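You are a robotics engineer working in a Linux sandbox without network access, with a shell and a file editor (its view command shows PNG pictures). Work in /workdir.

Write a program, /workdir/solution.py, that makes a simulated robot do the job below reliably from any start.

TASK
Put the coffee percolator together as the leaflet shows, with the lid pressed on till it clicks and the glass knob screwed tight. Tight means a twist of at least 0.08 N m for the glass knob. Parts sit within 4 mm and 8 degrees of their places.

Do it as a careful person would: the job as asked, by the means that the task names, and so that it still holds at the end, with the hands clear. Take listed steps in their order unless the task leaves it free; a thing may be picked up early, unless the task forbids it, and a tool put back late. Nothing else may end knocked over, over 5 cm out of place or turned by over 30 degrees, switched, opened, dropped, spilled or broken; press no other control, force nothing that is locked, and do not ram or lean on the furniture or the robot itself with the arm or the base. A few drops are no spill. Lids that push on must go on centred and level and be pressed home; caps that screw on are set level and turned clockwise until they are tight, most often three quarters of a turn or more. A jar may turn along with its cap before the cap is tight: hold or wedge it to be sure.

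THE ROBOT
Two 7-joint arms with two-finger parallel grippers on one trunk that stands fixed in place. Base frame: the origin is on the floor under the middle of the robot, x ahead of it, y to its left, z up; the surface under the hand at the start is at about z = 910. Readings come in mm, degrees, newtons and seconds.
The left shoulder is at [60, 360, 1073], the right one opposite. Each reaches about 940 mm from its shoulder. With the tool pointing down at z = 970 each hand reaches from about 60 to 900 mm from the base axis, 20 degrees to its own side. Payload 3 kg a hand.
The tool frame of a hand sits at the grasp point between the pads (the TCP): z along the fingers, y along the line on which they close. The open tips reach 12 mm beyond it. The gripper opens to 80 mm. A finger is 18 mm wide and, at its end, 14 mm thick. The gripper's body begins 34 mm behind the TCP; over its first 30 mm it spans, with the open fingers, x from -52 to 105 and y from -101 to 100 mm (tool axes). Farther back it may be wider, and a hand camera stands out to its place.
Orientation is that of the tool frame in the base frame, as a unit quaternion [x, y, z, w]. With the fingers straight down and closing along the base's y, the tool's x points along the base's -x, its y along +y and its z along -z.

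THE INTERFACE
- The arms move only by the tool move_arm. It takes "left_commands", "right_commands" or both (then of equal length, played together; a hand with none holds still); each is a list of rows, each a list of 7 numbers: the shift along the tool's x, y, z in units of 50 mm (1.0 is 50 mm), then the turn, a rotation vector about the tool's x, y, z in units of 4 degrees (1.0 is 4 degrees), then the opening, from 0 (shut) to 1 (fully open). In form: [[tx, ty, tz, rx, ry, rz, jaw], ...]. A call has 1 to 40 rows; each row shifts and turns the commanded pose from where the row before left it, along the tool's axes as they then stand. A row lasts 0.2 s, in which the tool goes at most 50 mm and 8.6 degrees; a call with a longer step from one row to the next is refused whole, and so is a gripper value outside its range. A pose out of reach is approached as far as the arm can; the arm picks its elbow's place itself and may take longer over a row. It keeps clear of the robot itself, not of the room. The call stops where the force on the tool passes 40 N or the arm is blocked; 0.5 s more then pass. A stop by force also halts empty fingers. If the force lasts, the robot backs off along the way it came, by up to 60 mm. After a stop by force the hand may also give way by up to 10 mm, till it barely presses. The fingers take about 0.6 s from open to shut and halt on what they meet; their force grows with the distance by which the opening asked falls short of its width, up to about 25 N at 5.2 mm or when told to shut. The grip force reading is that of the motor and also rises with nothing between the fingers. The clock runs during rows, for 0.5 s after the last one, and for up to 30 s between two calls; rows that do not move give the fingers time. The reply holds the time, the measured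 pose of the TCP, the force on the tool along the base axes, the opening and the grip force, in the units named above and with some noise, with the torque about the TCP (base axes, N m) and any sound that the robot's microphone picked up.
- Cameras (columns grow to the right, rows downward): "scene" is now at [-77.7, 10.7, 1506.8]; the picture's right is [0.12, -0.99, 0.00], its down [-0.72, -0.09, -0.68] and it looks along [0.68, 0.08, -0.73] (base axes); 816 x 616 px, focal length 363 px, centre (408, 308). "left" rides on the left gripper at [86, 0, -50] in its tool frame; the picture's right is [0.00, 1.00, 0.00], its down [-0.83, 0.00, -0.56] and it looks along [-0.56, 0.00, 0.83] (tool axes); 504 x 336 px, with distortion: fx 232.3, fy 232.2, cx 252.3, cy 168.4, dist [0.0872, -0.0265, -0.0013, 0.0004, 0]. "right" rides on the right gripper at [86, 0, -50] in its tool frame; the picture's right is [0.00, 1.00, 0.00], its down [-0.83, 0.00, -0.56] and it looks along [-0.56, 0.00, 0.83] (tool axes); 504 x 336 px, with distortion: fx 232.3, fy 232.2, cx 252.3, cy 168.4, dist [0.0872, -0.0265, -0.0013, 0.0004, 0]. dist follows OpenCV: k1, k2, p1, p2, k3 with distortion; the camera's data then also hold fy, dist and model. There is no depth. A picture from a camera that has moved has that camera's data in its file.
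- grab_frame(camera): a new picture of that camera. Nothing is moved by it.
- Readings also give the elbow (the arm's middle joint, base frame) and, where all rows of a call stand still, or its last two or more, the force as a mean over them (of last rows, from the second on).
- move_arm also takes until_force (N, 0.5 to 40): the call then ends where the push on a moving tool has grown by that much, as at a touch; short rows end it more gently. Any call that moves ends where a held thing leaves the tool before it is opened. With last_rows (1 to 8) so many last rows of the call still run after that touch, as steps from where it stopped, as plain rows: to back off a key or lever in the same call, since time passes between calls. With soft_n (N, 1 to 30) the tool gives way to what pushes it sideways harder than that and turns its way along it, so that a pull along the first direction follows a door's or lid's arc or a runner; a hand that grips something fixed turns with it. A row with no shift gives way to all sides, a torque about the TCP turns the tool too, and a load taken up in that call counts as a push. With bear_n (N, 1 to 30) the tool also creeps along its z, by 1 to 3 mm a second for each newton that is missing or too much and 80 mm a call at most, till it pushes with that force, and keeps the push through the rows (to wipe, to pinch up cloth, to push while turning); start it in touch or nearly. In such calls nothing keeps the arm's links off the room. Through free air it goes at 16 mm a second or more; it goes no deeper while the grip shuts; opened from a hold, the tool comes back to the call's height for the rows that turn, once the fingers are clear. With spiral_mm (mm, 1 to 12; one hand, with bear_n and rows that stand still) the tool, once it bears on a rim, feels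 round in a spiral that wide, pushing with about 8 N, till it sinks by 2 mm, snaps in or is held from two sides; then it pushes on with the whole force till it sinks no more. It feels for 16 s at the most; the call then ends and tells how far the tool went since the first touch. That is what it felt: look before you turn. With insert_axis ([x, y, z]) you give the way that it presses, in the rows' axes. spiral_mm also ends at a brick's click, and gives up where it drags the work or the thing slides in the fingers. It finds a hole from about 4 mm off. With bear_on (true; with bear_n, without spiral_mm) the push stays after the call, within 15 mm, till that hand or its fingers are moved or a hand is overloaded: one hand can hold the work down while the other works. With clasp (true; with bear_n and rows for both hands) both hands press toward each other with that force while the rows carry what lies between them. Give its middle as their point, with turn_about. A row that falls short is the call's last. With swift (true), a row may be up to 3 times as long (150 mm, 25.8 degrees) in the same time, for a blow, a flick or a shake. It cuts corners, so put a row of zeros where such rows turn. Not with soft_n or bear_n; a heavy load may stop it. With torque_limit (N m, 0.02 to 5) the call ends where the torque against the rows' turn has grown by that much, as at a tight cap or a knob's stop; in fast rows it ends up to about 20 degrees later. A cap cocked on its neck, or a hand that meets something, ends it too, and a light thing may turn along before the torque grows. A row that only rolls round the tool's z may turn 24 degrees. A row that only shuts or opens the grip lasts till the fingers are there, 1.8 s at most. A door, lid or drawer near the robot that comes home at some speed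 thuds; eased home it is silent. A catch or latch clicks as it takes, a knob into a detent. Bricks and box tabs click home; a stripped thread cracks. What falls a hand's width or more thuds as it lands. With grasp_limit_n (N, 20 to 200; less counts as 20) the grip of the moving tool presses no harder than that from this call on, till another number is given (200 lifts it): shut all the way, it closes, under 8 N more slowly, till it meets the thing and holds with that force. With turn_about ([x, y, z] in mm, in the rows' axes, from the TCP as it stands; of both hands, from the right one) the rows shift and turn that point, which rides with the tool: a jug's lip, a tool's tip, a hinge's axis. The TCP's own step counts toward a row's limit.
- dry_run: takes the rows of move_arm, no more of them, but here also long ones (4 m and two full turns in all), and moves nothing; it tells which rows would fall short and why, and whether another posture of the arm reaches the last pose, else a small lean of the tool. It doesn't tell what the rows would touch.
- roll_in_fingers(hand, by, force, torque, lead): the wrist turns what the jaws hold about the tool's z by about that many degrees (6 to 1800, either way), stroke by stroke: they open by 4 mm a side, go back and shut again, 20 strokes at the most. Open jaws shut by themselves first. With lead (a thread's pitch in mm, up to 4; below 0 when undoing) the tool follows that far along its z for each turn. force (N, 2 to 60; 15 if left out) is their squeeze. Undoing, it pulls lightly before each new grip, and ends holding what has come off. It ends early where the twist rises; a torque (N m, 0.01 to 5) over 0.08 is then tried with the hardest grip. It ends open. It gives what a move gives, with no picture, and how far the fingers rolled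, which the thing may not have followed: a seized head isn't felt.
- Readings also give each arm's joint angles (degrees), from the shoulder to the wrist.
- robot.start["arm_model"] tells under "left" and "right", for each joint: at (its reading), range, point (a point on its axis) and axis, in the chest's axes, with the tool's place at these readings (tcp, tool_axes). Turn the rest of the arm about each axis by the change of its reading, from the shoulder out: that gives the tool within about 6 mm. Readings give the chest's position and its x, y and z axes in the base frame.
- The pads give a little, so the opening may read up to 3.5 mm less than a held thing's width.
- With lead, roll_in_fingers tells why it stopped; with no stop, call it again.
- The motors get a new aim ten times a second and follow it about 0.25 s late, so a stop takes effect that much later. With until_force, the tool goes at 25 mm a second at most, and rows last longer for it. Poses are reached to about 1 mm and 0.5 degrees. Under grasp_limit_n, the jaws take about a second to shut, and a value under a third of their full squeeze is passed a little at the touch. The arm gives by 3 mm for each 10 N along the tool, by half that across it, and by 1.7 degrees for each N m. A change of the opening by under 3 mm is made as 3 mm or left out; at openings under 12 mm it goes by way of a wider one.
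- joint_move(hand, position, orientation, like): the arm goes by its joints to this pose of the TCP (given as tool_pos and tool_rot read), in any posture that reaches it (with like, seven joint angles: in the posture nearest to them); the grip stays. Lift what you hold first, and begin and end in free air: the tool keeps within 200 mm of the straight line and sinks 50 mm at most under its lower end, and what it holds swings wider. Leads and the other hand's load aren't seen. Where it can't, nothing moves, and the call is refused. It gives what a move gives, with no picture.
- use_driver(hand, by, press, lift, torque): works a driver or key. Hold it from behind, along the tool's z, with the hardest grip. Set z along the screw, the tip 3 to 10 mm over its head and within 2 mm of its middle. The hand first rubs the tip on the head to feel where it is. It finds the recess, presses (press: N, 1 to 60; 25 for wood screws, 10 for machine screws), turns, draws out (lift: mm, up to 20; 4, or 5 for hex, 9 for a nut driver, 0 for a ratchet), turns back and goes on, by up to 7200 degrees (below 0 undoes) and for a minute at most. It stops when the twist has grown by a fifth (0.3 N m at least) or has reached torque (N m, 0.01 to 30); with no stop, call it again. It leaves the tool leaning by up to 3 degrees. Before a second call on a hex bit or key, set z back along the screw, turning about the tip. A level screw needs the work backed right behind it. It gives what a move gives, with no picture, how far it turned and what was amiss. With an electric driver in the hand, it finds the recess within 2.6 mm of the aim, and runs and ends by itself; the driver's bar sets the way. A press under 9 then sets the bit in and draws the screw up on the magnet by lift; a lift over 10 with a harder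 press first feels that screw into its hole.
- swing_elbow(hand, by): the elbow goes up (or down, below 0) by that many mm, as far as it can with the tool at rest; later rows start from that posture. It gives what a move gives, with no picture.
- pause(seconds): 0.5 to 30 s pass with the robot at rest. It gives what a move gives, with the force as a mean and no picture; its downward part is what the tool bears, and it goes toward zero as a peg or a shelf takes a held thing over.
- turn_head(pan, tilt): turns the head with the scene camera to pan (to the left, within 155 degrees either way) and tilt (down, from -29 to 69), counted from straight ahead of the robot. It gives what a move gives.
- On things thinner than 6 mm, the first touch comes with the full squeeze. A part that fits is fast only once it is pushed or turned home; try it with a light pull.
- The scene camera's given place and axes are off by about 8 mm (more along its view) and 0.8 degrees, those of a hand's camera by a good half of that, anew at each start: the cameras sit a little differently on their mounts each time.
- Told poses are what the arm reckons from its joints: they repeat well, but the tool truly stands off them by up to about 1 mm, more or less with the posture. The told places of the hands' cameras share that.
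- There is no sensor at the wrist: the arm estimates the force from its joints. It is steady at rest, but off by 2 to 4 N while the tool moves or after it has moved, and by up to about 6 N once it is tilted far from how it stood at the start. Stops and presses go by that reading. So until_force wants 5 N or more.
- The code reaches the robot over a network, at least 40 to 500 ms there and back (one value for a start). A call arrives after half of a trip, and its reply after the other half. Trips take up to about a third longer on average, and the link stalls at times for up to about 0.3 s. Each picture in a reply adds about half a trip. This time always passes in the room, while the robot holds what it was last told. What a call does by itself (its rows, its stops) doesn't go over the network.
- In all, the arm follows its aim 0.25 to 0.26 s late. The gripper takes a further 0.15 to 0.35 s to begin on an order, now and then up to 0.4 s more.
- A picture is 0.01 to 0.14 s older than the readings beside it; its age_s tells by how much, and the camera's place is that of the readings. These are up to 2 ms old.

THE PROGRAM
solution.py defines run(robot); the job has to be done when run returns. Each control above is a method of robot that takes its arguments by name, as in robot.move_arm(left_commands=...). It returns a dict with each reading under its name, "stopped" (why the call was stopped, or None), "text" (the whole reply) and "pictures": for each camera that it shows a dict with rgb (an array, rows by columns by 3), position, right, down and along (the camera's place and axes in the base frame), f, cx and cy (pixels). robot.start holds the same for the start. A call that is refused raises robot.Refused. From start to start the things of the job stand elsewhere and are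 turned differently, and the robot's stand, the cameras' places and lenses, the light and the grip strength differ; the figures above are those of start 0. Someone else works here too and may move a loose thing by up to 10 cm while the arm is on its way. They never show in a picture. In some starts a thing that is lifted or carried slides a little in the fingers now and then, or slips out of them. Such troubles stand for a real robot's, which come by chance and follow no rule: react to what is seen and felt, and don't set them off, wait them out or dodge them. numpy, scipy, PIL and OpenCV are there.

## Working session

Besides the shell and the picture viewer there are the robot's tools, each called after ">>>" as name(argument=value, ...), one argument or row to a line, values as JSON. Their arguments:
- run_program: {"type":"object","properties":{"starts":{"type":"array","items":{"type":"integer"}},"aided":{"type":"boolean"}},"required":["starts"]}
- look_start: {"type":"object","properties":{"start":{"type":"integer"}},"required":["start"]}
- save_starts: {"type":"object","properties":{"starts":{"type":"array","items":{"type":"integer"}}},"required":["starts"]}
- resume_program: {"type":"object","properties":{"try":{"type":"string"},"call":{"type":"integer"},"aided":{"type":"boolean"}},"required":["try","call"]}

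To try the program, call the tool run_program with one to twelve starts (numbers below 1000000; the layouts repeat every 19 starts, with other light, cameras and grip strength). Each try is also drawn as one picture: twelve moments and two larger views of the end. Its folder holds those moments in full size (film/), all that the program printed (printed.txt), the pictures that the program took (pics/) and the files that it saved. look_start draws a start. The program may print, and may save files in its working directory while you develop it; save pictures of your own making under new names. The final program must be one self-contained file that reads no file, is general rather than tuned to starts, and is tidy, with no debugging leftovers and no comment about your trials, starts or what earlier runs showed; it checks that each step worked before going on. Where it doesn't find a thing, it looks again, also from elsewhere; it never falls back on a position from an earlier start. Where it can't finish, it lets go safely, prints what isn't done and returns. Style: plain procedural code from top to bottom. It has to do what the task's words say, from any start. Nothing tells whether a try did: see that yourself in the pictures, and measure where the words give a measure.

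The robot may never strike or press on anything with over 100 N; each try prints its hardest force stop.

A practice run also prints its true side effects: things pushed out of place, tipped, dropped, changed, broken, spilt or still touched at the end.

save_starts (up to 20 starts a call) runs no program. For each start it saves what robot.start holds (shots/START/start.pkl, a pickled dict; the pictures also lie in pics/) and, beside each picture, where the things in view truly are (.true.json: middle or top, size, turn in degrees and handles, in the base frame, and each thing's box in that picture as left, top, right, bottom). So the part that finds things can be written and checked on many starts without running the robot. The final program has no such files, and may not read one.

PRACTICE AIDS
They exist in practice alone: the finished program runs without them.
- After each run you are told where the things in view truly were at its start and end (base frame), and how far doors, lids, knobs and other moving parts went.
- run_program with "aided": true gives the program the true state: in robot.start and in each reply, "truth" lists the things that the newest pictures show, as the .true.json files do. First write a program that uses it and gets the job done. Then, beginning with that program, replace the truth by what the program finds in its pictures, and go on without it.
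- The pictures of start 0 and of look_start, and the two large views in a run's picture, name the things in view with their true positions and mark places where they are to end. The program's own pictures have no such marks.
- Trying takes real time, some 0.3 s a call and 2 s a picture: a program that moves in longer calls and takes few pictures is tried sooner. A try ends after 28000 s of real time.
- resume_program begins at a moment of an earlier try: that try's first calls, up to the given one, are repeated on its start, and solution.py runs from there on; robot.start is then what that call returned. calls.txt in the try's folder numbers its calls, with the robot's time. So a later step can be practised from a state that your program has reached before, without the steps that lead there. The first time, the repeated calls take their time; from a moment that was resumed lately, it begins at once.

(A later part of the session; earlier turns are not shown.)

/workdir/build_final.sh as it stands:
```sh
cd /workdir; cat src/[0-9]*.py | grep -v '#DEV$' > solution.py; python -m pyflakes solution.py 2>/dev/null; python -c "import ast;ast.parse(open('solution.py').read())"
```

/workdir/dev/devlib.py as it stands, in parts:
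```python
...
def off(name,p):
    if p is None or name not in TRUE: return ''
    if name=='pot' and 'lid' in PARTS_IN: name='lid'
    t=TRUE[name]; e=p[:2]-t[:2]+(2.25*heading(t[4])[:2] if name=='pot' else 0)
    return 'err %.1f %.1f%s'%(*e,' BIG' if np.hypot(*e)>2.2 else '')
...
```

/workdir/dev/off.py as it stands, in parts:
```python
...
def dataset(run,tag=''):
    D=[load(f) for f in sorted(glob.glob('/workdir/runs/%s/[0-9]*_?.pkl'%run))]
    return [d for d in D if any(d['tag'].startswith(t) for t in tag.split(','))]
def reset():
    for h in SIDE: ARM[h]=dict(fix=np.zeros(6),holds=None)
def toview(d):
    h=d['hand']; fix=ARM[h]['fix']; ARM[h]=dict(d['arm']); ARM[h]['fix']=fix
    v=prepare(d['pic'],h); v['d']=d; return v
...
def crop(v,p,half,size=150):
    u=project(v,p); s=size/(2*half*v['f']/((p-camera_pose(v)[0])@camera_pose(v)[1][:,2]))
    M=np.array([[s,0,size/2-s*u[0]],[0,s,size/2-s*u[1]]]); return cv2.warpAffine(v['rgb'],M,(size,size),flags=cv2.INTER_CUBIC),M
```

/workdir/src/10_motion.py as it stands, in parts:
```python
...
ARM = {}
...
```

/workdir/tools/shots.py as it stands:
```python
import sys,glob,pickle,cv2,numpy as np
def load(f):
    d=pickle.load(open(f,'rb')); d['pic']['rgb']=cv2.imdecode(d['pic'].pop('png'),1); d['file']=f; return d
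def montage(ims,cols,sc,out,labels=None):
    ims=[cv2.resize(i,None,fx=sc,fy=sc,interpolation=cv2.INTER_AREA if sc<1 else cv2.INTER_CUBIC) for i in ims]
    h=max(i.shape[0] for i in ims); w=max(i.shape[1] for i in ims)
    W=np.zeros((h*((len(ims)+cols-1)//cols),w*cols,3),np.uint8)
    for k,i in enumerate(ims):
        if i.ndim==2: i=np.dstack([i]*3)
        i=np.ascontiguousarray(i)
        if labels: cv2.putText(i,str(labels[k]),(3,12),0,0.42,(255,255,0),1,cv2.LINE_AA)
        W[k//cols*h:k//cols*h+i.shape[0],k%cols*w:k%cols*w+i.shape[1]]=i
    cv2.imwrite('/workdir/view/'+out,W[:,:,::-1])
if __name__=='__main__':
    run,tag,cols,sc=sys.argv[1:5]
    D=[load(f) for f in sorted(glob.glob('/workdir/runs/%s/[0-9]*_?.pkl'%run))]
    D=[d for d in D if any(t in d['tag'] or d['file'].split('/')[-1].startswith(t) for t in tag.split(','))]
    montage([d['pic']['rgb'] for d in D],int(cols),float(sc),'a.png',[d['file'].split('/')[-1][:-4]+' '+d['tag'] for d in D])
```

```bash
cd /workdir && cat src/60_fit* dev/devlib.py dev/x8.py dev/off.py tools/s2.sh tools/lg.sh
```

```text
# ---------------------------------------------------------------- putting the parts in

def pot_yaw(hand, foot):
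    """The turn of the hand with the most room and reach over the pot."""
    poses = np.array([carrying_pose(hand, foot, pose[3]) for pose in round_poses(hand, foot, [0])])
    turn = np.abs(poses[:, 3] - bearing(SHOULDER[hand], foot) + 150 * SIDE[hand])
    cost = crowding(hand_points(hand, poses, 40), columns(skip=PARTS)) + 0.05 * turn
    return poses[np.argmin(cost + 10 * np.maximum(stretch(hand, raised(poses, 14)) - REACH, 0)), 3]


def line_up(view, name):
    """The point of the counter under the axis that the part goes onto, or None if that does not show."""
    before = PLACE['pot']
    if not spot(view, 'pot') or np.linalg.norm(PLACE['pot'] - before) > 10:
        return None
    return stem_tip(view) if name in ('spring', 'basket', 'plate') else PLACE['pot']


def lowest_pose(hand, axis, height, yaw):
    """The pose that brings the held part's foot down to this height, or as near as the pot's rim lets the hand."""
    pose = carrying_pose(hand, axis + height * UP, yaw)
    return raised(pose, max(axis[2] + 141 - hand_points(hand, pose, 40)[0, 16:65, 2].min(), 0))


def lower_in(robot, hand, axis, yaw):
    """Lower the held part along the axis till it touches; tells whether it got deep enough."""
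    arm = ARM[hand]
    name = arm['holds']
    part = PARTS[name]
    move(robot, hand, lowest_pose(hand, axis, part['let_go'] + (0.5 if name == 'knob' else -0.5), yaw),
         step=2.5, until_force=6)
    short = arm['at'][2] - carrying_pose(hand, axis + part['let_go'] * UP, yaw)[2]
    log('depth', name, round(short, 1))  #DEV
    if name not in ('lid', 'knob') and short > 0.5 * (part['entry'] - part['let_go']):
        return False
    if name == 'basket' and np.linalg.norm(PLACE['pot'] - axis) > 1.5:
        move(robot, hand, pose_of(hand) + np.r_[PLACE['pot'] - axis, 0, 0], step=1.5)
    return True


def put_in(robot, hand):
    """Carry the held part over the pot, line it up and lower it; tells whether it was let go in its place."""
    arm = ARM[hand]
    name = arm['holds']
    part = PARTS[name]
    for attempt in range(5):
        pot = PLACE['pot']
        if not holding(hand) or not reaches_pot(hand, name, pot, arm['upright'])[0]:
            break
        yaw = pot_yaw(hand, pot + part['entry'] * UP)
        height, angle = part['view']
        travel(robot, hand, viewing_pose(pot + 135 * UP, yaw, arm['upright'], pot[2] + height + 15 * attempt, angle))
        axis = line_up(look(robot, hand), name) if holding(hand) else None
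        if axis is None:
            continue
        move(robot, hand, *[carrying_pose(hand, axis + (part['entry'] + by) * UP, yaw) for by in (22, 8)], step=15.0)
        look(robot, hand)  #DEV
        if holding(hand) and lower_in(robot, hand, axis, yaw) and holding(hand):
            look(robot, hand)  #DEV
            let_go(robot, hand, part['opening'], 45)
            return True
        move(robot, hand, carrying_pose(hand, axis + (part['entry'] + 22) * UP, yaw), step=10.0)
    if holding(hand):
        set_aside(robot, hand)
    if not arm['holds']:
        search(robot, hand, 'pot')
    return False


def seat_error(view, name):
    """How far the picture shows the part off the pot's axis, or None if it does not show it at its height."""
    if not spot(view, 'pot'):
        return None
    if name in ('stem', 'spring'):
        tip = stem_tip(view, 17.0 if name == 'stem' else 9.0)
        return None if tip is None else tip - PLACE['pot']
    foot, fit = refine(view, name, PLACE['pot'] + PARTS[name]['seat'] * UP)
    log('sits', name, round(fit, 2), (foot - PLACE['pot']).round(1))  #DEV
    return (foot - PLACE['pot']) * [1, 1, 0] if fit > {'basket': 0.3, 'plate': 0.3, 'lid': 0.2, 'knob': 0.1}[name] else None


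def look_at_seat(robot, hand, name):
    """Look at the pot, from other sides if need be; gives the part's seat_error."""
    PARTS_IN.append(name)
    at = PLACE.pop(name)
    poses = [(ARM[hand]['yaw'], ARM[hand]['tilt'])]
    poses += [(bearing(SHOULDER[hand], PLACE['pot']) + turn * SIDE[hand], 0) for turn in (-90, 0)]
    for yaw, tilt in poses:
        travel(robot, hand, viewing_pose(PLACE['pot'] + 135 * UP, yaw, tilt, PLACE['pot'][2] + 235, 22))
        error = seat_error(look(robot, hand), name)
        if error is not None:
            break
    PLACE[PARTS_IN.pop()] = at
    return error


def take_back(robot, hand, name, axis):
    """Grip a part that sits wrong in the pot and lift it clear; tells whether the fingers got hold of it."""
    arm, part = ARM[hand], PARTS[name]
    arm['part'] = -grip_height(name, arm['upright']) * UP @ tool_axes(0, arm['upright'])
    pose = lowest_pose(hand, axis, part['seat'] + 2 * (name == 'lid'), pot_yaw(hand, axis + part['entry'] * UP))
    set_jaws(robot, hand, part['opening'])
    travel(robot, hand, raised(pose, 60))
    if close_in(robot, hand, pose) and take_hold(hand, name, axis + part['seat'] * UP, part['width']):
        move(robot, hand, raised(pose, part['entry'] - part['seat'] + 22), step=10.0)
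        return True
    let_go(robot, hand, part['opening'])
    return False


def bring_to_pot(robot, hand, name):
    """Put the held part in and see that it sits right; tells whether it does, else it is back on the counter."""
    arm = ARM[hand]
    for _ in range(4):
        if not put_in(robot, hand):
            if not arm['holds']:
                return False
            log('LOST', name)  #DEV
            let_go(robot, hand, 60)
            if np.linalg.norm((arm['at'] - PLACE['pot'])[:2]) > 70:
                break
        error = look_at_seat(robot, hand, name)
        if error is not None and (name != 'stem' or np.linalg.norm(error) < 3):
            return True
        if name == 'spring' or not take_back(robot, hand, name, PLACE['pot'] + (0 if error is None else error)):
            break
    else:
        raise Unfinished(f'the {name} does not sit right in the pot')
    search_counter(robot, name)
    return False


def fit_part(robot, name):
    looked_again = False
    for _ in range(16):
        if np.linalg.norm(PLACE['pot'] - ROOM['handle_seen_at']) > 10:
            find_handle(robot)
        to = better_pot_place(ORDER[ORDER.index(name):]) if name != 'knob' else None
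        if to is not None:
            move_pot(robot, to)
            continue
        cost, hand, pose, direct = best_grasp(name, grasps(name, PLACE[name]), PLACE['pot'])
        log('grasp', name, round(cost), hand, pose, direct)  #DEV
        if cost > 300:
            if not clear_the_way(robot, name):
                if looked_again:
                    raise Unfinished(f'no hand gets at the {name}')
                NOT_THERE.append((name, PLACE[name]))
                search_counter(robot, name)
                looked_again = True
        elif not (pick_fallen if name in FALLEN else pick)(robot, name, hand, pose):
            continue
        elif not direct:
            set_aside(robot, hand)
            if ARM[hand]['holds']:
                log('LOST', name)  #DEV
                let_go(robot, hand, 60)
                search_counter(robot, name)
        elif bring_to_pot(robot, hand, name):
            PARTS_IN.append(name)
            del PLACE[name]
            return
    raise Unfinished(f'the {name} would not go into its place')


# ---------------------------------------------------------------- pressing the lid home and screwing the knob tight

def upright_over_pot(robot, turn):
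    """Bring an open hand upright over the lid; gives the hand and its pose for gripping the knob."""
    for _ in range(5):
        pot = PLACE['pot']
        hand = nearer_hand(pot)
        park(robot, other(hand))
        set_jaws(robot, hand, 44)
        pose = np.r_[pot + 178 * UP, bearing(SHOULDER[hand], pot) - 60 * SIDE[hand] + turn, 0]
        pose = come_over(robot, hand, 'pot', pose, (55,))
        if pose is not None:
            return hand, pose
    raise Unfinished('the hand does not get over the lid')


def close_lid(robot):
    """Press on the lid with a finger on each side of its neck, harder and harder, till it clicks."""
    for turn in (0, -70, 45):
        hand, pose = upright_over_pot(robot, turn)
        move(robot, hand, pose, step=10.0)
        move(robot, hand, raised(pose, -30), step=2.0, until_force=6)
        for force in (12, 22, 30):
            if not ROOM['latched']:
                take_readings(hand, robot.move_arm(**{hand + '_commands': [[0.0] * 6 + [44 / 80]] * 8}, bear_n=force))
        move(robot, hand, raised(pose, 50), step=15.0)
        log('latched', ROOM['latched'])  #DEV
        if ROOM['latched']:
            return
    raise Unfinished('the lid did not click home')


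def turn_knob(robot, sweep, press):
    """One clockwise stroke, pressing down so that the lid stays on and the counter holds the pot back.

    Gives the twist at the stroke's end, or None if the fingers did not get hold of the knob."""
    hand, pose = upright_over_pot(robot, sweep / 2)
    arm, twist = ARM[hand], None
    if close_in(robot, hand, pose) and abs(arm['width'] - PARTS['knob']['width']) < 3:
        rest, roll = [[0.0] * 7] * 4, [[0.0] * 5 + [1.5 * np.sign(sweep).item(), 0.0]] * (abs(sweep) // 6)
        take_readings(hand, robot.move_arm(**{hand + '_commands': rest + roll + rest}, bear_n=press))
        loaded = arm['twist']
        set_jaws(robot, hand, 44)
        twist = loaded - arm['twist']
    let_go(robot, hand, 44, 60)
    log('twist', sweep, press, twist)  #DEV
    return twist


def screw_knob(robot):
    """Turn the knob past its thread's one turn, till two strokes in a row end with a twist well over tight."""
    turned = firm = 0
    for _ in range(18):
        sweep = 132 if turned < 360 else 36
        twist = turn_knob(robot, sweep, 16 if turned < 240 else 22 if turned < 480 else 28)
        if twist is None:
            continue
        turned, firm = turned + sweep, (firm + 1) * (twist > 0.12)
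        if not ROOM['latched']:
            close_lid(robot)
            turn_knob(robot, -72, 28)
            turned, firm = turned - 72, 0
        elif firm == 2 and turned > 360:
            return
        elif firm == 2:
            turn_knob(robot, -132, 28)
            turned = firm = 0
    raise Unfinished('the knob is not tight')


def clear_hands(robot):
    """Put back what a hand still holds and take both hands away."""
    for hand in SIDE:
        name = ARM[hand]['holds']
        if name and not set_down(robot, hand, PLACE[name], carrying_pose(hand, PLACE[name], ARM[hand]['yaw'])):
            let_go(robot, hand, 80)
        park(robot, hand)


def run(robot):
    wake_arms(robot)
    try:
        views = ROOM['first'] = survey(robot)
        ROOM['z'] = calibrate(views, ROOM['box'])[0]
        log('cal', ROOM['edge'], ROOM['z'], ARM['left']['fix'].round(2), ARM['right']['fix'].round(2))  #DEV
        pickle.dump((ROOM['z'], ARM['left']['fix'], ARM['right']['fix'], ROOM['edge']), open('cal.pk', 'wb'))  #DEV
        find_parts(views)
        for name in ORDER:
            fit_part(robot, name)
            if name == 'lid':
                close_lid(robot)
        screw_knob(robot)
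    except (Unfinished, robot.Refused) as trouble:
        print('Not done:', trouble, '- in the pot so far:', ', '.join(PARTS_IN) or 'nothing')
    clear_hands(robot)

import pickle,sys
NAMES={'percolator pot':'pot','pump stem':'stem','basket spring':'spring','coffee basket':'basket','spreader plate':'plate','percolator lid':'lid','glass knob':'knob','percolator leaflet':'leaflet'}
TRUE={}; DROP={}
DEV={'n':0,'log':open('log.txt','w')}
np.set_printoptions(precision=1,suppress=True)
def log(*a):
    print(*a,file=DEV['log'],flush=True)
def off(name,p):
    if p is None or name not in TRUE: return ''
    if name=='pot' and 'lid' in PARTS_IN: name='lid'
    t=TRUE[name]; e=p[:2]-t[:2]+(2.25*heading(t[4])[:2] if name=='pot' else 0)
    return 'err %.1f %.1f%s'%(*e,' BIG' if np.hypot(*e)>2.2 else '')
def upd(r,name=''):
    for x in r.get('truth') or []:
        if x['name'] in NAMES:
            k=NAMES[x['name']]; v=x['centre']+[x['tilt'],x['yaw']]
            if TRUE.get(k)!=v: log('   truth',name,k,v,x['foot_top_z'])
            TRUE[k]=v
class Spy:
    def __init__(s,robot):
        s.robot=robot; s.start=robot.start; s.Refused=robot.Refused; s.k=0; upd(robot.start)
    def __getattr__(s,name):
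        def call(**kw):
            for hh in SIDE:
                if name=='move_arm' and hh+'_commands' in kw and DROP.get(ARM[hh]['holds']) and (sys._getframe(2).f_code.co_name,sys._getframe(3).f_code.co_name)==('travel','put_in'):
                    rows=kw[hh+'_commands']; k=min(DROP[ARM[hh]['holds']].pop(0),len(rows)-2); log('DROP',ARM[hh]['holds'],k,len(rows))
                    kw[hh+'_commands']=rows[:k]+[r[:6]+[min(1,(ARM[hh]['width']+8)/80)] for r in rows[k:k+4]]+[[0]*7]*4
            r=getattr(s.robot,name)(**kw); s.k+=1
            extra=[l for l in r['text'].split('\n') if not l.startswith(('time_s','left_','right_','chest','head','left joints','right joints','stops so far'))]
            if name=='grab_frame':
                cam=kw['camera']; pic=dict(r['pictures'][cam]); pic['png']=cv2.imencode('.png',pic.pop('rgb'))[1]
                f=sys._getframe(2); what=(f.f_code.co_name+' '+str(f.f_locals.get('name',''))).strip()
                tag='%03d_%s'%(s.k,cam[0]); log(s.k,'shot',tag,what,[l for l in extra if 'heard' in l] or ''); upd(r,tag)
                arm={k:v for k,v in ARM.get(cam,{}).items()}
                pickle.dump(dict(pic=pic,truth=r.get('truth'),TRUE=dict(TRUE),tag=what,hand=cam,arm=arm,PLACE=dict(PLACE),IN=list(PARTS_IN)),open(tag+'.pkl','wb'))
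            else:
                h=kw.get('hand') or ('left' if 'left_commands' in kw else 'right')
                if h+'_tool_pos' in r:
                    R=Rotation.from_quat(r[h+'_tool_rot']).as_matrix()
                    log(s.k,name[:4],h[0],r[h+'_tool_pos'],'y%.0f t%.1f r%.1f'%(bearing((0,0),R[:,1])-90,np.degrees(np.arcsin(-R[2,0])),np.degrees(np.arcsin(R[2,1]))),'F',r[h+'_contact_force'],'Tz',r[h+'_wrist_torque'][2],'w',r[h+'_grip_width'],'t',r['time_s'],{k:v for k,v in kw.items() if 'commands' not in k} or '',extra or '')
                else: log(s.k,name,extra)
            return r
        return call
_run=run
def run(robot):
    _run(Spy(robot))
    log('END', ROOM['latched'], {k: v for k, v in TRUE.items() if k != 'leaflet'})

def restore(robot,run,call):
    """State of an earlier try at this call."""
    import glob
    path='/workdir/runs/%s/'%run; D=[]
    for f in sorted(glob.glob(path+'[0-9]*_?.pkl')):
        if int(f.split('/')[-1][:3])<=call: D.append(pickle.load(open(f,'rb')))
    z,lf,rf,edge=pickle.load(open(path+'cal.pk','rb')); ROOM.update(z=z,edge=edge,box=(edge-60,edge+500,-620,720))
    pickle.dump((z,lf,rf,edge),open('cal.pk','wb'))
    views=[]
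    for d in D[:14]:
        ARM[d['hand']]=dict(d['arm'],fix={'left':lf,'right':rf}[d['hand']])
        views.append(prepare(dict(d['pic'],rgb=cv2.imdecode(d['pic']['png'],1)),d['hand']))
    find_parts(views); ROOM['first']=views
    d=D[-1]; PLACE.clear(); PLACE.update(d['PLACE']); PARTS_IN[:]=d['IN']; TRUE.update(d['TRUE'])
    ROOM['handle']=TRUE['pot'][4]; ROOM['handle_seen_at']=PLACE['pot']; ROOM['latched']='knob' in PARTS_IN
    wake_arms(robot); ARM['left']['fix']=lf; ARM['right']['fix']=rf
    for h in SIDE: ARM[h]['jaw']=ARM[h]['width']
def run(robot):
    robot=Spy(robot); wake_arms(robot); rng=np.random.default_rng(int(robot.start['left_tool_pos'][1]*10)%1000)
    views=ROOM['first']=survey(robot); ROOM['z']=calibrate(views,ROOM['box'])[0]
    pickle.dump((ROOM['z'], ARM['left']['fix'], ARM['right']['fix'], ROOM['edge']), open('cal.pk', 'wb'))
    find_parts(views); done=[]
    for name in ('basket','knob','spring'):
        for _ in range(3):
            best=1e9,
            for hand,(poses,points,cost) in grasps(name,PLACE[name]).items():
                cost=cost+gap_cost(gaps_to(points,pot_columns(PLACE['pot'])).min(-1))+5*(poses[:,4]+46)
                if cost.min()<best[0]: best=cost.min(),hand,poses[cost.argmin()]
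            cost,hand,pose=best
            if cost<300 and pick(robot,name,hand,pose): break
        else: continue
        arm=ARM[hand]; spots=free_spots(name,45); spots=spots[(np.linalg.norm(spots-SHOULDER[hand],axis=1)<700)&(spots[:,0]>ROOM['edge']+70)]
        for _ in range(300):
            at=spots[rng.integers(len(spots))]; goal=np.r_[at+{'basket':62,'knob':52,'spring':45}[name]*UP,bearing(SHOULDER[hand],at)+SIDE[hand]*rng.uniform(-120,90),36]
            if stretch(hand,raised(goal,40))<REACH and crowding(hand_points(hand,goal,40),columns(skip=[name]))[0]<8: break
        travel(robot,hand,raised(goal,40)); move(robot,hand,goal,step=10.0); let_go(robot,hand,70); robot.pause(seconds=3); look(robot,hand)
        t=TRUE[name]; print(name,'rest',t); PLACE[name]=np.array([t[0],t[1],ROOM['z']]); done.append(name)
    survey(robot)
    for name in done:
        t=TRUE[name]
        if t[2]>900: views_around(robot,np.array(t[:3]),(-180,-110,-40,30,90),1000,40)
    for hand in SIDE: park(robot,hand)
import sys,glob,time,os
sys.path.insert(0,'/workdir/tools')
from shots import *
for f in sorted(glob.glob('/workdir/src/[0-9]*.py')): exec(compile(open(f).read(),f,'exec'))
np.set_printoptions(precision=2,suppress=True,linewidth=170)
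def dataset(run,tag=''):
    D=[load(f) for f in sorted(glob.glob('/workdir/runs/%s/[0-9]*_?.pkl'%run))]
    return [d for d in D if any(d['tag'].startswith(t) for t in tag.split(','))]
def reset():
    for h in SIDE: ARM[h]=dict(fix=np.zeros(6),holds=None)
def toview(d):
    h=d['hand']; fix=ARM[h]['fix']; ARM[h]=dict(d['arm']); ARM[h]['fix']=fix
    v=prepare(d['pic'],h); v['d']=d; return v
def log(*a): pass
def setup(run):
    reset(); D=dataset(run); V=[toview(d) for d in D if d['tag']=='survey' and d['hand']!='scene']
    z,ARM['left']['fix'],ARM['right']['fix'],edge=pickle.load(open('/workdir/runs/%s/cal.pk'%run,'rb'))
    ROOM.clear(); ROOM.update(z=z,edge=edge,box=(edge-60,edge+500,-620,720))
    return D,V
HALF={'pot':67.5,'stem':66,'spring':8,'basket':22.5,'plate':8,'lid':15.5,'knob':15.5}
def tfoot(T,name):
    t=T[name]; p=np.array([t[0],t[1],t[2]-HALF[name]],float)
    if p[2]<912: p[2]=ROOM['z']
    if name=='pot': p-=2.25*heading(t[4])
    return p
def truth_place(T):
    PLACE.clear()
    for n in PARTS: PLACE[n]=tfoot(T,n)
    ROOM['handle']=T['pot'][4]
RUNS=[r.split('/')[-2] for r in sorted(glob.glob('/workdir/runs/0*/cal.pk')) if r.split('/')[-2]>='012']
def crop(v,p,half,size=150):
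    u=project(v,p); s=size/(2*half*v['f']/((p-camera_pose(v)[0])@camera_pose(v)[1][:,2]))
    M=np.array([[s,0,size/2-s*u[0]],[0,s,size/2-s*u[1]]]); return cv2.warpAffine(v['rgb'],M,(size,size),flags=cv2.INTER_CUBIC),M
for d in /workdir/runs/$1_start*; do f=$d/log.txt; echo "== $(basename $d) $(cat $d/printed.txt | cut -c1-100)"
grep -h "^twist" $f | awk '{printf "%s/%s:%.2f ",$2,$3,$4}'; grep -h "^depth" $f | awk '{printf "%s %s ",substr($2,1,2),$3}'; echo
grep -h "LOST\|left the tool\|None\|thud\|pop\|^fallen\|^righting\|40 N\|blocked\|^aside" $f | grep -v "^room" | sed 's/ r-\?[0-9.]* F \[[^]]*\] Tz [-0-9.]*//; s/(the readings.*//; s/; the commanded.*//' | cut -c1-170
grep -h "BIG" $f | awk '{e=sqrt($(NF-1)^2+$(NF-2)^2); if(e>3) print}'
grep -h "^END" $f | python3 -c "
import sys,ast,math
for l in sys.stdin:
    T=ast.literal_eval(l[l.index('{'):]); p=T['pot']; c=(p[0]-2.25*math.cos(math.radians(p[4])),p[1]-2.25*math.sin(math.radians(p[4])))
    Z=dict(stem=980,spring=972,basket=1002,plate=1033,lid=1054,knob=1077)
    print(l[:9],' '.join('%s %.1f/%+d/%d'%(k[:3],math.hypot(T[k][0]-c[0],T[k][1]-c[1]),T[k][2]-Z[k],T[k][3]) for k in Z if k in T))"
done
# lg.sh run from to [truth-names]
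awk -v a=$2 -v b=$3 '/^[0-9]+ /{n=$1} n>=a&&n<=b' /workdir/runs/$1/log.txt | grep -v "truth.* \(${4:-leaflet}\) " | sed "s/'stops so far[^']*',\? \?//; s/ Tz [-0-9.]*//; s/\.0\b//g; s/\[\]//; s/stopped in row/STOP/; s/ r-\?[0-9.]* F/ F/; s/ move / /" | cut -c1-${W:-150}
```

```bash
cd /workdir && sh build_final.sh; grep -n "log(" solution.py | grep -v "np.log" ; wc -l solution.py; cp solution.py dev/final_a.py
```

```text
1403 solution.py
```

>>> run_program(
  starts=[130,131,132,133],
)

```text
start 130: the program ran to its end; ended at 460 s after 202 calls; force stops 0; side effects: none; picture: runs/040_start130/film.png
truly, at the start (base frame, mm): percolator pot middle [715.0, -42.0, 977.0], turned -171.0 degrees; pump stem middle [676.0, 95.0, 976.0], turned 98.0 degrees; basket spring middle [834.0, 70.0, 918.0], turned -128.0 degrees; coffee basket middle [728.0, 224.0, 933.0], turned -169.0 degrees; spreader plate middle [708.0, -201.0, 918.0], turned 172.0 degrees; percolator lid middle [736.0, -381.0, 925.0], turned 86.0 degrees; glass knob middle [738.0, -286.0, 925.0], turned -95.0 degrees
truly, at the end (base frame, mm): percolator pot middle [721.0, -36.0, 977.0], turned 137.0 degrees; pump stem middle [723.0, -38.0, 980.0], turned 80.0 degrees; coffee basket middle [722.0, -38.0, 1002.0], turned 88.0 degrees; spreader plate middle [722.0, -37.0, 1033.0], turned -137.0 degrees; percolator lid middle [722.0, -37.0, 1054.0], turned 104.0 degrees; glass knob middle [722.0, -37.0, 1077.0], turned -41.0 degrees
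truly, parts that move: tuesday lid of the morning pill organizer turns from 0 (shut) to 110 (open) degrees: -0 at the start, -0 to -0 on the way, -0 at the end; monday lid of the morning pill organizer turns from 0 (shut) to 110 (open) degrees: -0 at the start, -0 to -0 on the way, -0 at the end; wednesday lid of the morning pill organizer turns from 0 (shut) to 110 (open) degrees: -0 at the start, -0 to -0 on the way, -0 at the end; sunday lid of the morning pill organizer turns from 0 (shut) to 110 (open) degrees: -0 at the start, -0 to -0 on the way, -0 at the end; thursday lid of the morning pill organizer turns from 0 (shut) to 110 (open) degrees: -0 at the start, -0 to -0 on the way, -0 at the end; friday lid of the morning pill organizer turns from 0 (shut) to 110 (open) degrees: -0 at the start, -0 to -0 on the way, -0 at the end; mixer whisk turns from 0 (shut) to 360 (open) degrees: -0 at the start, -0 to -0 on the way, -0 at the end; mixer head turns from 0 (shut) to 50 (open) degrees: -0 at the start, -0 to -0 on the way, -0 at the end

start 131: the program ran to its end; ended at 506 s after 210 calls; force stops 0; side effects: none; picture: runs/040_start131/film.png
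truly, at the start (base frame, mm): percolator pot middle [737.0, 111.0, 977.0], turned -87.0 degrees; pump stem middle [616.0, 130.0, 976.0], turned -21.0 degrees; basket spring middle [650.0, 2.0, 918.0], turned -123.0 degrees; coffee basket middle [693.0, 313.0, 933.0], turned -27.0 degrees; spreader plate middle [757.0, -98.0, 918.0], turned -100.0 degrees; percolator lid middle [708.0, -248.0, 925.0], turned 139.0 degrees; glass knob middle [582.0, -271.0, 925.0], turned -46.0 degrees; thursday lid of the morning pill organizer middle [845.0, 184.0, 936.0], turned to -0.0 degrees (shut 0.0, open 110.0); wednesday lid of the morning pill organizer middle [845.0, 220.0, 936.0], turned to -0.0 degrees (shut 0.0, open 110.0); friday lid of the morning pill organizer middle [845.0, 148.0, 936.0], turned to -0.0 degrees (shut 0.0, open 110.0); tuesday lid of the morning pill organizer middle [845.0, 256.0, 936.0], turned to -0.0 degrees (shut 0.0, open 110.0); saturday lid of the morning pill organizer middle [845.0, 112.0, 936.0], turned to -0.0 degrees (shut 0.0, open 110.0); monday lid of the morning pill organizer middle [845.0, 292.0, 936.0], turned to -0.0 degrees (shut 0.0, open 110.0); morning pill organizer middle [850.0, 220.0, 922.0], turned -90.0 degrees; sunday lid of the morning pill organizer middle [845.0, 328.0, 936.0], turned to -0.0 degrees (shut 0.0, open 110.0); thermometer button middle [840.0, -36.0, 933.0], slid to -0.0 (shut 0.0, open 4.0)
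truly, at the end (base frame, mm): percolator pot middle [736.0, 112.0, 977.0], turned -142.0 degrees; spreader plate middle [739.0, 113.0, 1033.0], turned -91.0 degrees; percolator lid middle [738.0, 114.0, 1054.0], turned 100.0 degrees; glass knob middle [738.0, 114.0, 1078.0], turned -65.0 degrees
truly, parts that move: thursday lid of the morning pill organizer turns from 0 (shut) to 110 (open) degrees: -0 at the start, -0 to -0 on the way, -0 at the end; wednesday lid of the morning pill organizer turns from 0 (shut) to 110 (open) degrees: -0 at the start, -0 to -0 on the way, -0 at the end; friday lid of the morning pill organizer turns from 0 (shut) to 110 (open) degrees: -0 at the start, -0 to -0 on the way, -0 at the end; tuesday lid of the morning pill organizer turns from 0 (shut) to 110 (open) degrees: -0 at the start, -0 to -0 on the way, -0 at the end; saturday lid of the morning pill organizer turns from 0 (shut) to 110 (open) degrees: -0 at the start, -0 to -0 on the way, -0 at the end; monday lid of the morning pill organizer turns from 0 (shut) to 110 (open) degrees: -0 at the start, -0 to -0 on the way, -0 at the end; sunday lid of the morning pill organizer turns from 0 (shut) to 110 (open) degrees: -0 at the start, -0 to -0 on the way, -0 at the end; thermometer button slides from 0 (shut) to 4 (open) mm: -0 at the start, -0 to -0 on the way, -0 at the end

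start 132: the program ran to its end; ended at 448 s after 196 calls; force stops 0; side effects: none; picture: runs/040_start132/film.png
truly, at the start (base frame, mm): percolator pot middle [620.0, 110.0, 977.0], turned -102.0 degrees; pump stem middle [483.0, 127.0, 976.0], turned -62.0 degrees; basket spring middle [510.0, 244.0, 918.0], turned -151.0 degrees; coffee basket middle [634.0, 310.0, 933.0], turned -149.0 degrees; spreader plate middle [515.0, -68.0, 918.0], turned -91.0 degrees; percolator lid middle [511.0, -183.0, 925.0], turned -167.0 degrees; glass knob middle [630.0, -326.0, 925.0], turned -73.0 degrees; thursday lid of the morning pill organizer middle [745.0, 184.0, 936.0], turned to -0.0 degrees (shut 0.0, open 110.0); wednesday lid of the morning pill organizer middle [745.0, 220.0, 936.0], turned to -0.0 degrees (shut 0.0, open 110.0); friday lid of the morning pill organizer middle [745.0, 148.0, 936.0], turned to -0.0 degrees (shut 0.0, open 110.0); tuesday lid of the morning pill organizer middle [745.0, 256.0, 936.0], turned to -0.0 degrees (shut 0.0, open 110.0); saturday lid of the morning pill organizer middle [745.0, 112.0, 936.0], turned to -0.0 degrees (shut 0.0, open 110.0); monday lid of the morning pill organizer middle [745.0, 292.0, 936.0], turned to -0.0 degrees (shut 0.0, open 110.0); morning pill organizer middle [750.0, 220.0, 922.0], turned -90.0 degrees; orange half middle [765.0, -300.0, 928.0], turned -90.0 degrees; sunday lid of the morning pill organizer middle [745.0, 328.0, 936.0], turned to -0.0 degrees (shut 0.0, open 110.0)
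truly, at the end (base frame, mm): percolator pot middle [620.0, 109.0, 977.0], turned -169.0 degrees; spreader plate middle [623.0, 109.0, 1033.0], turned -16.0 degrees; percolator lid middle [622.0, 109.0, 1054.0], turned -126.0 degrees; glass knob middle [622.0, 109.0, 1077.0], turned -14.0 degrees; percolator leaflet middle [567.0, 625.0, 1043.0], turned -87.0 degrees; salad plate middle [545.0, -660.0, 921.0], turned -90.0 degrees
truly, parts that move: thursday lid of the morning pill organizer turns from 0 (shut) to 110 (open) degrees: -0 at the start, -0 to -0 on the way, -0 at the end; wednesday lid of the morning pill organizer turns from 0 (shut) to 110 (open) degrees: -0 at the start, -0 to -0 on the way, -0 at the end; friday lid of the morning pill organizer turns from 0 (shut) to 110 (open) degrees: -0 at the start, -0 to -0 on the way, -0 at the end; tuesday lid of the morning pill organizer turns from 0 (shut) to 110 (open) degrees: -0 at the start, -0 to -0 on the way, -0 at the end; saturday lid of the morning pill organizer turns from 0 (shut) to 110 (open) degrees: -0 at the start, -0 to -0 on the way, -0 at the end; monday lid of the morning pill organizer turns from 0 (shut) to 110 (open) degrees: -0 at the start, -0 to -0 on the way, -0 at the end; sunday lid of the morning pill organizer turns from 0 (shut) to 110 (open) degrees: -0 at the start, -0 to -0 on the way, -0 at the end; thermometer button slides from 0 (shut) to 4 (open) mm: -0 at the start, -0 to -0 on the way, -0 at the end

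start 133: the program ran to its end; ended at 529 s after 207 calls; force stops 0; side effects: none; picture: runs/040_start133/film.png
truly, at the start (base frame, mm): percolator pot middle [608.0, 112.0, 977.0], turned -87.0 degrees; pump stem middle [489.0, 153.0, 976.0], turned -97.0 degrees; basket spring middle [600.0, 417.0, 918.0], turned 87.0 degrees; coffee basket middle [558.0, 308.0, 933.0], turned 37.0 degrees; spreader plate middle [465.0, 24.0, 918.0], turned 37.0 degrees; percolator lid middle [631.0, -68.0, 925.0], turned -105.0 degrees; glass knob middle [526.0, -175.0, 925.0], turned -79.0 degrees; tuesday lid of the morning pill organizer middle [745.0, 306.0, 936.0], turned to -0.0 degrees (shut 0.0, open 110.0); wednesday lid of the morning pill organizer middle [745.0, 270.0, 936.0], turned to -0.0 degrees (shut 0.0, open 110.0); monday lid of the morning pill organizer middle [745.0, 342.0, 936.0], turned to -0.0 degrees (shut 0.0, open 110.0); thursday lid of the morning pill organizer middle [745.0, 234.0, 936.0], turned to -0.0 degrees (shut 0.0, open 110.0); sunday lid of the morning pill organizer middle [745.0, 378.0, 936.0], turned to -0.0 degrees (shut 0.0, open 110.0); friday lid of the morning pill organizer middle [745.0, 198.0, 936.0], turned to -0.0 degrees (shut 0.0, open 110.0); morning pill organizer middle [750.0, 270.0, 922.0], turned -90.0 degrees; saturday lid of the morning pill organizer middle [745.0, 162.0, 936.0], turned to -0.0 degrees (shut 0.0, open 110.0); probe thermometer middle [740.0, -75.0, 920.0], turned -90.0 degrees
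truly, at the end (base frame, mm): percolator pot middle [605.0, 110.0, 977.0], turned -171.0 degrees; spreader plate middle [609.0, 109.0, 1033.0], turned -122.0 degrees; percolator lid middle [607.0, 110.0, 1054.0], turned -110.0 degrees; glass knob middle [607.0, 110.0, 1077.0], turned -68.0 degrees; percolator leaflet middle [580.0, 684.0, 1043.0], turned -87.0 degrees; salad plate middle [545.0, -610.0, 921.0], turned -90.0 degrees
truly, parts that move: tuesday lid of the morning pill organizer turns from 0 (shut) to 110 (open) degrees: -0 at the start, -0 to -0 on the way, -0 at the end; wednesday lid of the morning pill organizer turns from 0 (shut) to 110 (open) degrees: -0 at the start, -0 to -0 on the way, -0 at the end; monday lid of the morning pill organizer turns from 0 (shut) to 110 (open) degrees: -0 at the start, -0 to -0 on the way, -0 at the end; thursday lid of the morning pill organizer turns from 0 (shut) to 110 (open) degrees: -0 at the start, -0 to -0 on the way, -0 at the end; sunday lid of the morning pill organizer turns from 0 (shut) to 110 (open) degrees: -0 at the start, -0 to -0 on the way, -0 at the end; friday lid of the morning pill organizer turns from 0 (shut) to 110 (open) degrees: -0 at the start, -0 to -0 on the way, -0 at the end; saturday lid of the morning pill organizer turns from 0 (shut) to 110 (open) degrees: -0 at the start, -0 to -0 on the way, -0 at the end; thermometer button slides from 0 (shut) to 4 (open) mm: -0 at the start, -0 to -0 on the way, -0 at the end
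```

View /workdir/runs/040_start131/film.png

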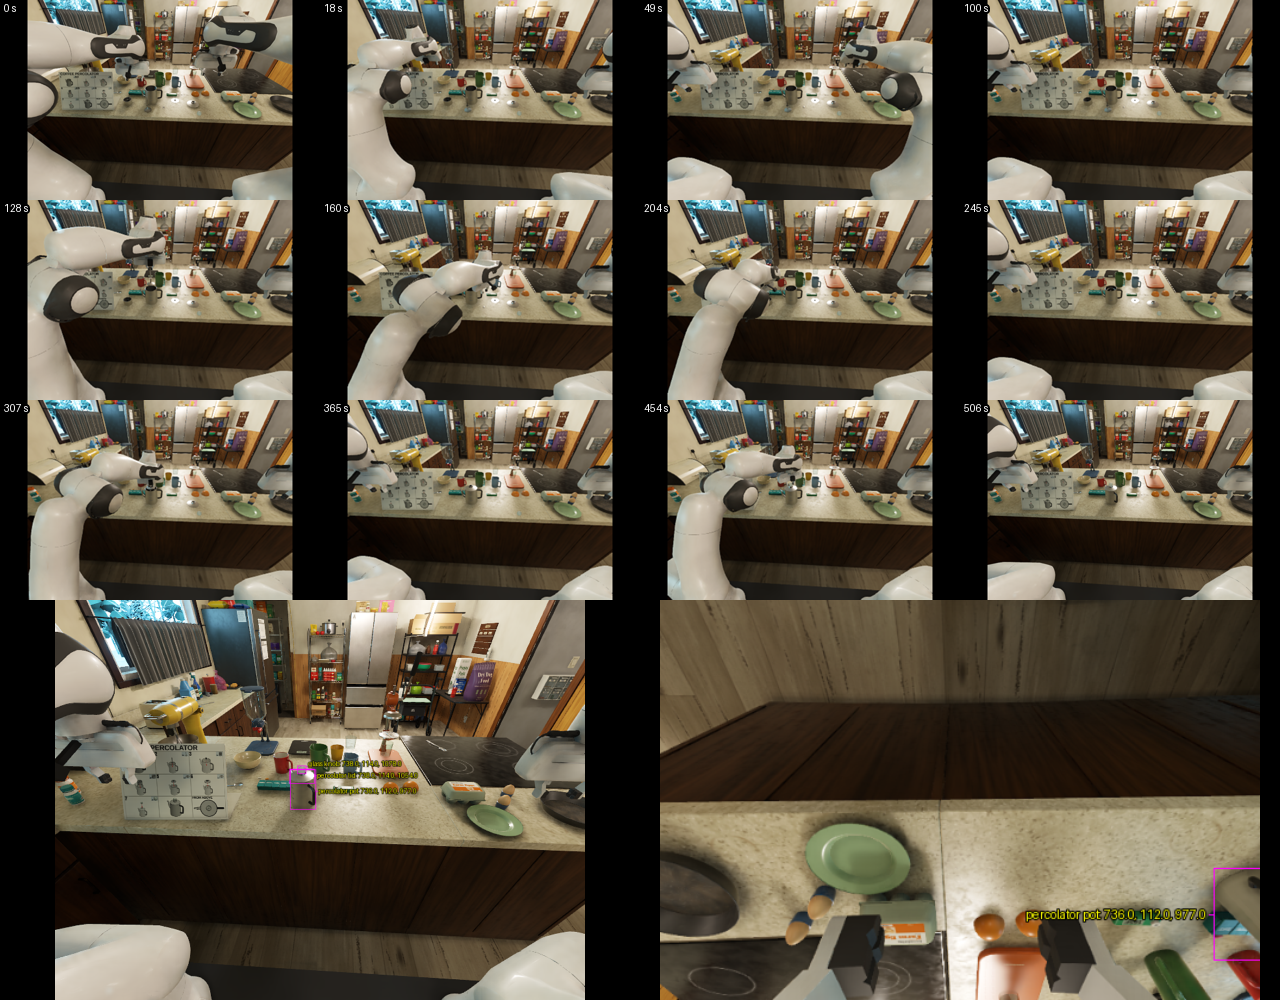

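```bash
cd /workdir && cat runs/040_start13*/printed.txt; for s in 113 114 117 119 121 124; do echo == $s; cat runs/039_start$s/printed.txt; grep -c views_around runs/039_start$s/log.txt; done; cat dev/t37.py; cat tools/shots.py
```

```text
== 113
basket rest [589.0, 369.0, 1021.0, 62, 125.0]
knob rest [658.0, -110.0, 925.0, 180, 138.0]
spring rest [524.0, 241.0, 917.0, 90, 133.0]
10
== 114
basket rest [544.0, -1303.0, 23.0, 0, 170.0]
knob rest [596.0, -385.0, 925.0, 180, 32.0]
spring rest [558.0, 336.0, 917.0, 90, 100.0]
10
== 117
basket rest [632.0, 152.0, 1020.0, 72, -25.0]
knob rest [566.0, -338.0, 925.0, 180, -49.0]
spring rest [475.0, 34.0, 917.0, 90, -74.0]
10
== 119
basket rest [621.0, 415.0, 1021.0, 72, -34.0]
knob rest [499.0, 131.0, 925.0, 0, 29.0]
spring rest [546.0, -291.0, 917.0, 90, 63.0]
15
== 121
basket rest [549.0, 457.0, 933.0, 0, -106.0]
knob rest [583.0, -272.0, 925.0, 180, 98.0]
spring rest [685.0, -310.0, 918.0, 0, 65.0]
15
== 124
basket rest [640.0, 280.0, 933.0, 0, 37.0]
knob rest [640.0, 0.0, 925.0, 0, 149.0]
spring rest [730.0, -49.0, 918.0, 0, -74.0]
15
exec(open('/workdir/dev/off.py').read())
rows=[]
for run in ('038_start115','038_start117','038_start112','038_start116'):
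    reset(); z,ARM['left']['fix'],ARM['right']['fix'],edge=pickle.load(open('/workdir/runs/%s/cal.pk'%run,'rb'))
    D=[d for d in dataset(run,'near spring')]; V=[toview(d) for d in D]; c=np.array(D[0]['TRUE']['spring'][:3])
    rows.append(np.hstack([crop(v,c,18,160)[0] for v in V]))
D,V=setup('037_start111'); V=V[14:28]; c=np.array(V[-1]['d']['TRUE']['basket'][:3]); print(V[-1]['d']['TRUE']['basket'])
V=sorted(V,key=lambda v:np.linalg.norm(project(v,c)-[252,150]))[:10]
rows+=[np.hstack([crop(v,c,60,160)[0] for v in V[k:k+5]]) for k in (0,5)]
cv2.imwrite('/workdir/dev/out.png',np.vstack(rows)[...,::-1])
import sys,glob,pickle,cv2,numpy as np
def load(f):
    d=pickle.load(open(f,'rb')); d['pic']['rgb']=cv2.imdecode(d['pic'].pop('png'),1); d['file']=f; return d
def montage(ims,cols,sc,out,labels=None):
    ims=[cv2.resize(i,None,fx=sc,fy=sc,interpolation=cv2.INTER_AREA if sc<1 else cv2.INTER_CUBIC) for i in ims]
    h=max(i.shape[0] for i in ims); w=max(i.shape[1] for i in ims)
    W=np.zeros((h*((len(ims)+cols-1)//cols),w*cols,3),np.uint8)
    for k,i in enumerate(ims):
        if i.ndim==2: i=np.dstack([i]*3)
        i=np.ascontiguousarray(i)
        if labels: cv2.putText(i,str(labels[k]),(3,12),0,0.42,(255,255,0),1,cv2.LINE_AA)
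        W[k//cols*h:k//cols*h+i.shape[0],k%cols*w:k%cols*w+i.shape[1]]=i
    cv2.imwrite('/workdir/view/'+out,W[:,:,::-1])
if __name__=='__main__':
    run,tag,cols,sc=sys.argv[1:5]
    D=[load(f) for f in sorted(glob.glob('/workdir/runs/%s/[0-9]*_?.pkl'%run))]
    D=[d for d in D if any(t in d['tag'] or d['file'].split('/')[-1].startswith(t) for t in tag.split(','))]
    montage([d['pic']['rgb'] for d in D],int(cols),float(sc),'a.png',[d['file'].split('/')[-1][:-4]+' '+d['tag'] for d in D])
```

```bash
cd /workdir && cat > dev/t38.py <<'E'
exec(open('/workdir/dev/off.py').read())
rows=[]
for run in ('113','114','117','119','121','124'):
    run='039_start'+run
    reset(); z,ARM['left']['fix'],ARM['right']['fix'],edge=pickle.load(open('/workdir/runs/%s/cal.pk'%run,'rb'))
    D=[d for d in dataset(run,'views_around')][-5:]; V=[toview(d) for d in D]; c=np.array(D[0]['TRUE']['spring'][:3])
    print(run,D[0]['TRUE']['spring'],[int(np.linalg.norm(v['position']-c)) for v in V])
    rows.append(np.hstack([crop(v,c,18,170)[0] for v in V]))
cv2.imwrite('/workdir/dev/out.png',np.vstack(rows)[...,::-1])
E
python dev/t38.py
```

```text
039_start113 [524.0, 241.0, 917.0, 90, 133.0] [304, 225, 173, 225, 303]
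039_start114 [558.0, 336.0, 917.0, 90, 100.0] [225, 173, 174, 225, 225]
039_start117 [475.0, 34.0, 917.0, 90, -74.0] [225, 304, 200, 173, 200]
039_start119 [546.0, -291.0, 917.0, 90, 63.0] [174, 173, 173, 174, 173]
039_start121 [685.0, -310.0, 918.0, 0, 65.0] [370, 449, 458, 171, 172]
039_start124 [730.0, -49.0, 918.0, 0, -74.0] [172, 172, 172, 172, 224]
```

View /workdir/dev/out.png

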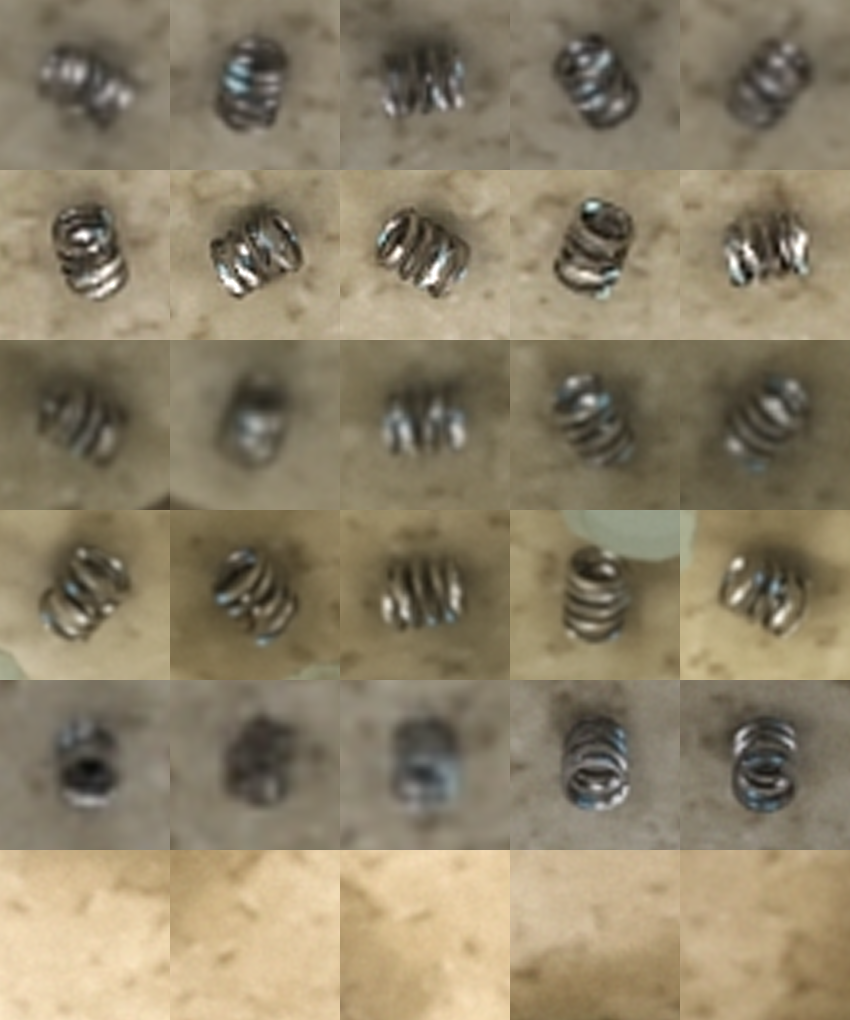

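```bash
cd /workdir && grep -l "left the tool\|LOST" runs/0*/log.txt | while read f; do echo "== $f"; grep -n "left the tool" $f | head -3 | sed 's/ r-\?[0-9.]* F \[[^]]*\] Tz [-0-9.]*//; s/(the readings.*//; s/; the commanded.*//' | cut -c1-190; done; ls runs | wc -l; ls runs | cut -c1-3 | uniq -c | awk '{printf "%s:%s ",$2,$1}'
```

```text
== runs/014_start14/log.txt
72:58 move l [674.3, 326.0, 1099.4] y-42 t0.1 w 0.0 t 121.9  ['stopped in row 3 (left hand): the held thing left the tool
== runs/026_start103/log.txt
103:77 move l [658.1, 219.2, 1223.2] y-58 t-0.1 w 0.0 t 194.5  ['heard: thud', 'stopped in row 5 (left hand): the held thing left the tool
== runs/027_start107/log.txt
150:104 move l [688.3, 438.2, 976.5] y67 t-0.1 w 0.0 t 266.1  ['stopped in row 4 (left hand): the held thing left the tool
== runs/027_start108/log.txt
57:44 move l [647.4, 346.4, 1231.1] y-93 t-0.1 w 0.0 t 119.1  ['heard: thud', 'stopped in row 9 (left hand): the held thing left the tool
== runs/027_start109/log.txt
58:44 move l [669.3, 307.7, 1100.7] y-35 t-0.1 w 0.0 t 120.4  ['stopped in row 4 (left hand): the held thing left the tool
== runs/037_start111/log.txt
148:104 move l [702.5, 170.4, 1134.0] y14 t0.1 w 0.0 t 257.6  ['heard: thud', 'stopped in row 13 (left hand): the held thing left the tool
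== runs/037_start121/log.txt
188:124 move r [689.0, -162.2, 968.8] y-207 t-11.9 w 0.0 t 291.1  ['stopped in row 4 (right hand): the held thing left the tool
== runs/038_start114/log.txt
55:44 move l [557.5, 306.4, 1105.5] y-66 t-0.2 w 0.0 t 110.4  ['stopped in row 5 (left hand): the held thing left the tool
== runs/039_start121/log.txt
55:44 move l [564.7, 461.0, 1026.0] y-119 t-40.4 w 0.0 t 117.5  ['stopped in row 4 (left hand): the held thing left the tool
83
002:1 003:1 004:1 005:1 006:1 007:1 008:1 009:1 010:1 011:3 012:2 013:6 014:6 015:1 016:1 017:1 018:1 020:1 021:1 022:1 023:1 024:1 025:1 026:1 027:6 028:1 029:1 030:1 031:1 032:1 033:1 034:1 035:1 036:8 037:8 038:6 039:6 040:4 
```

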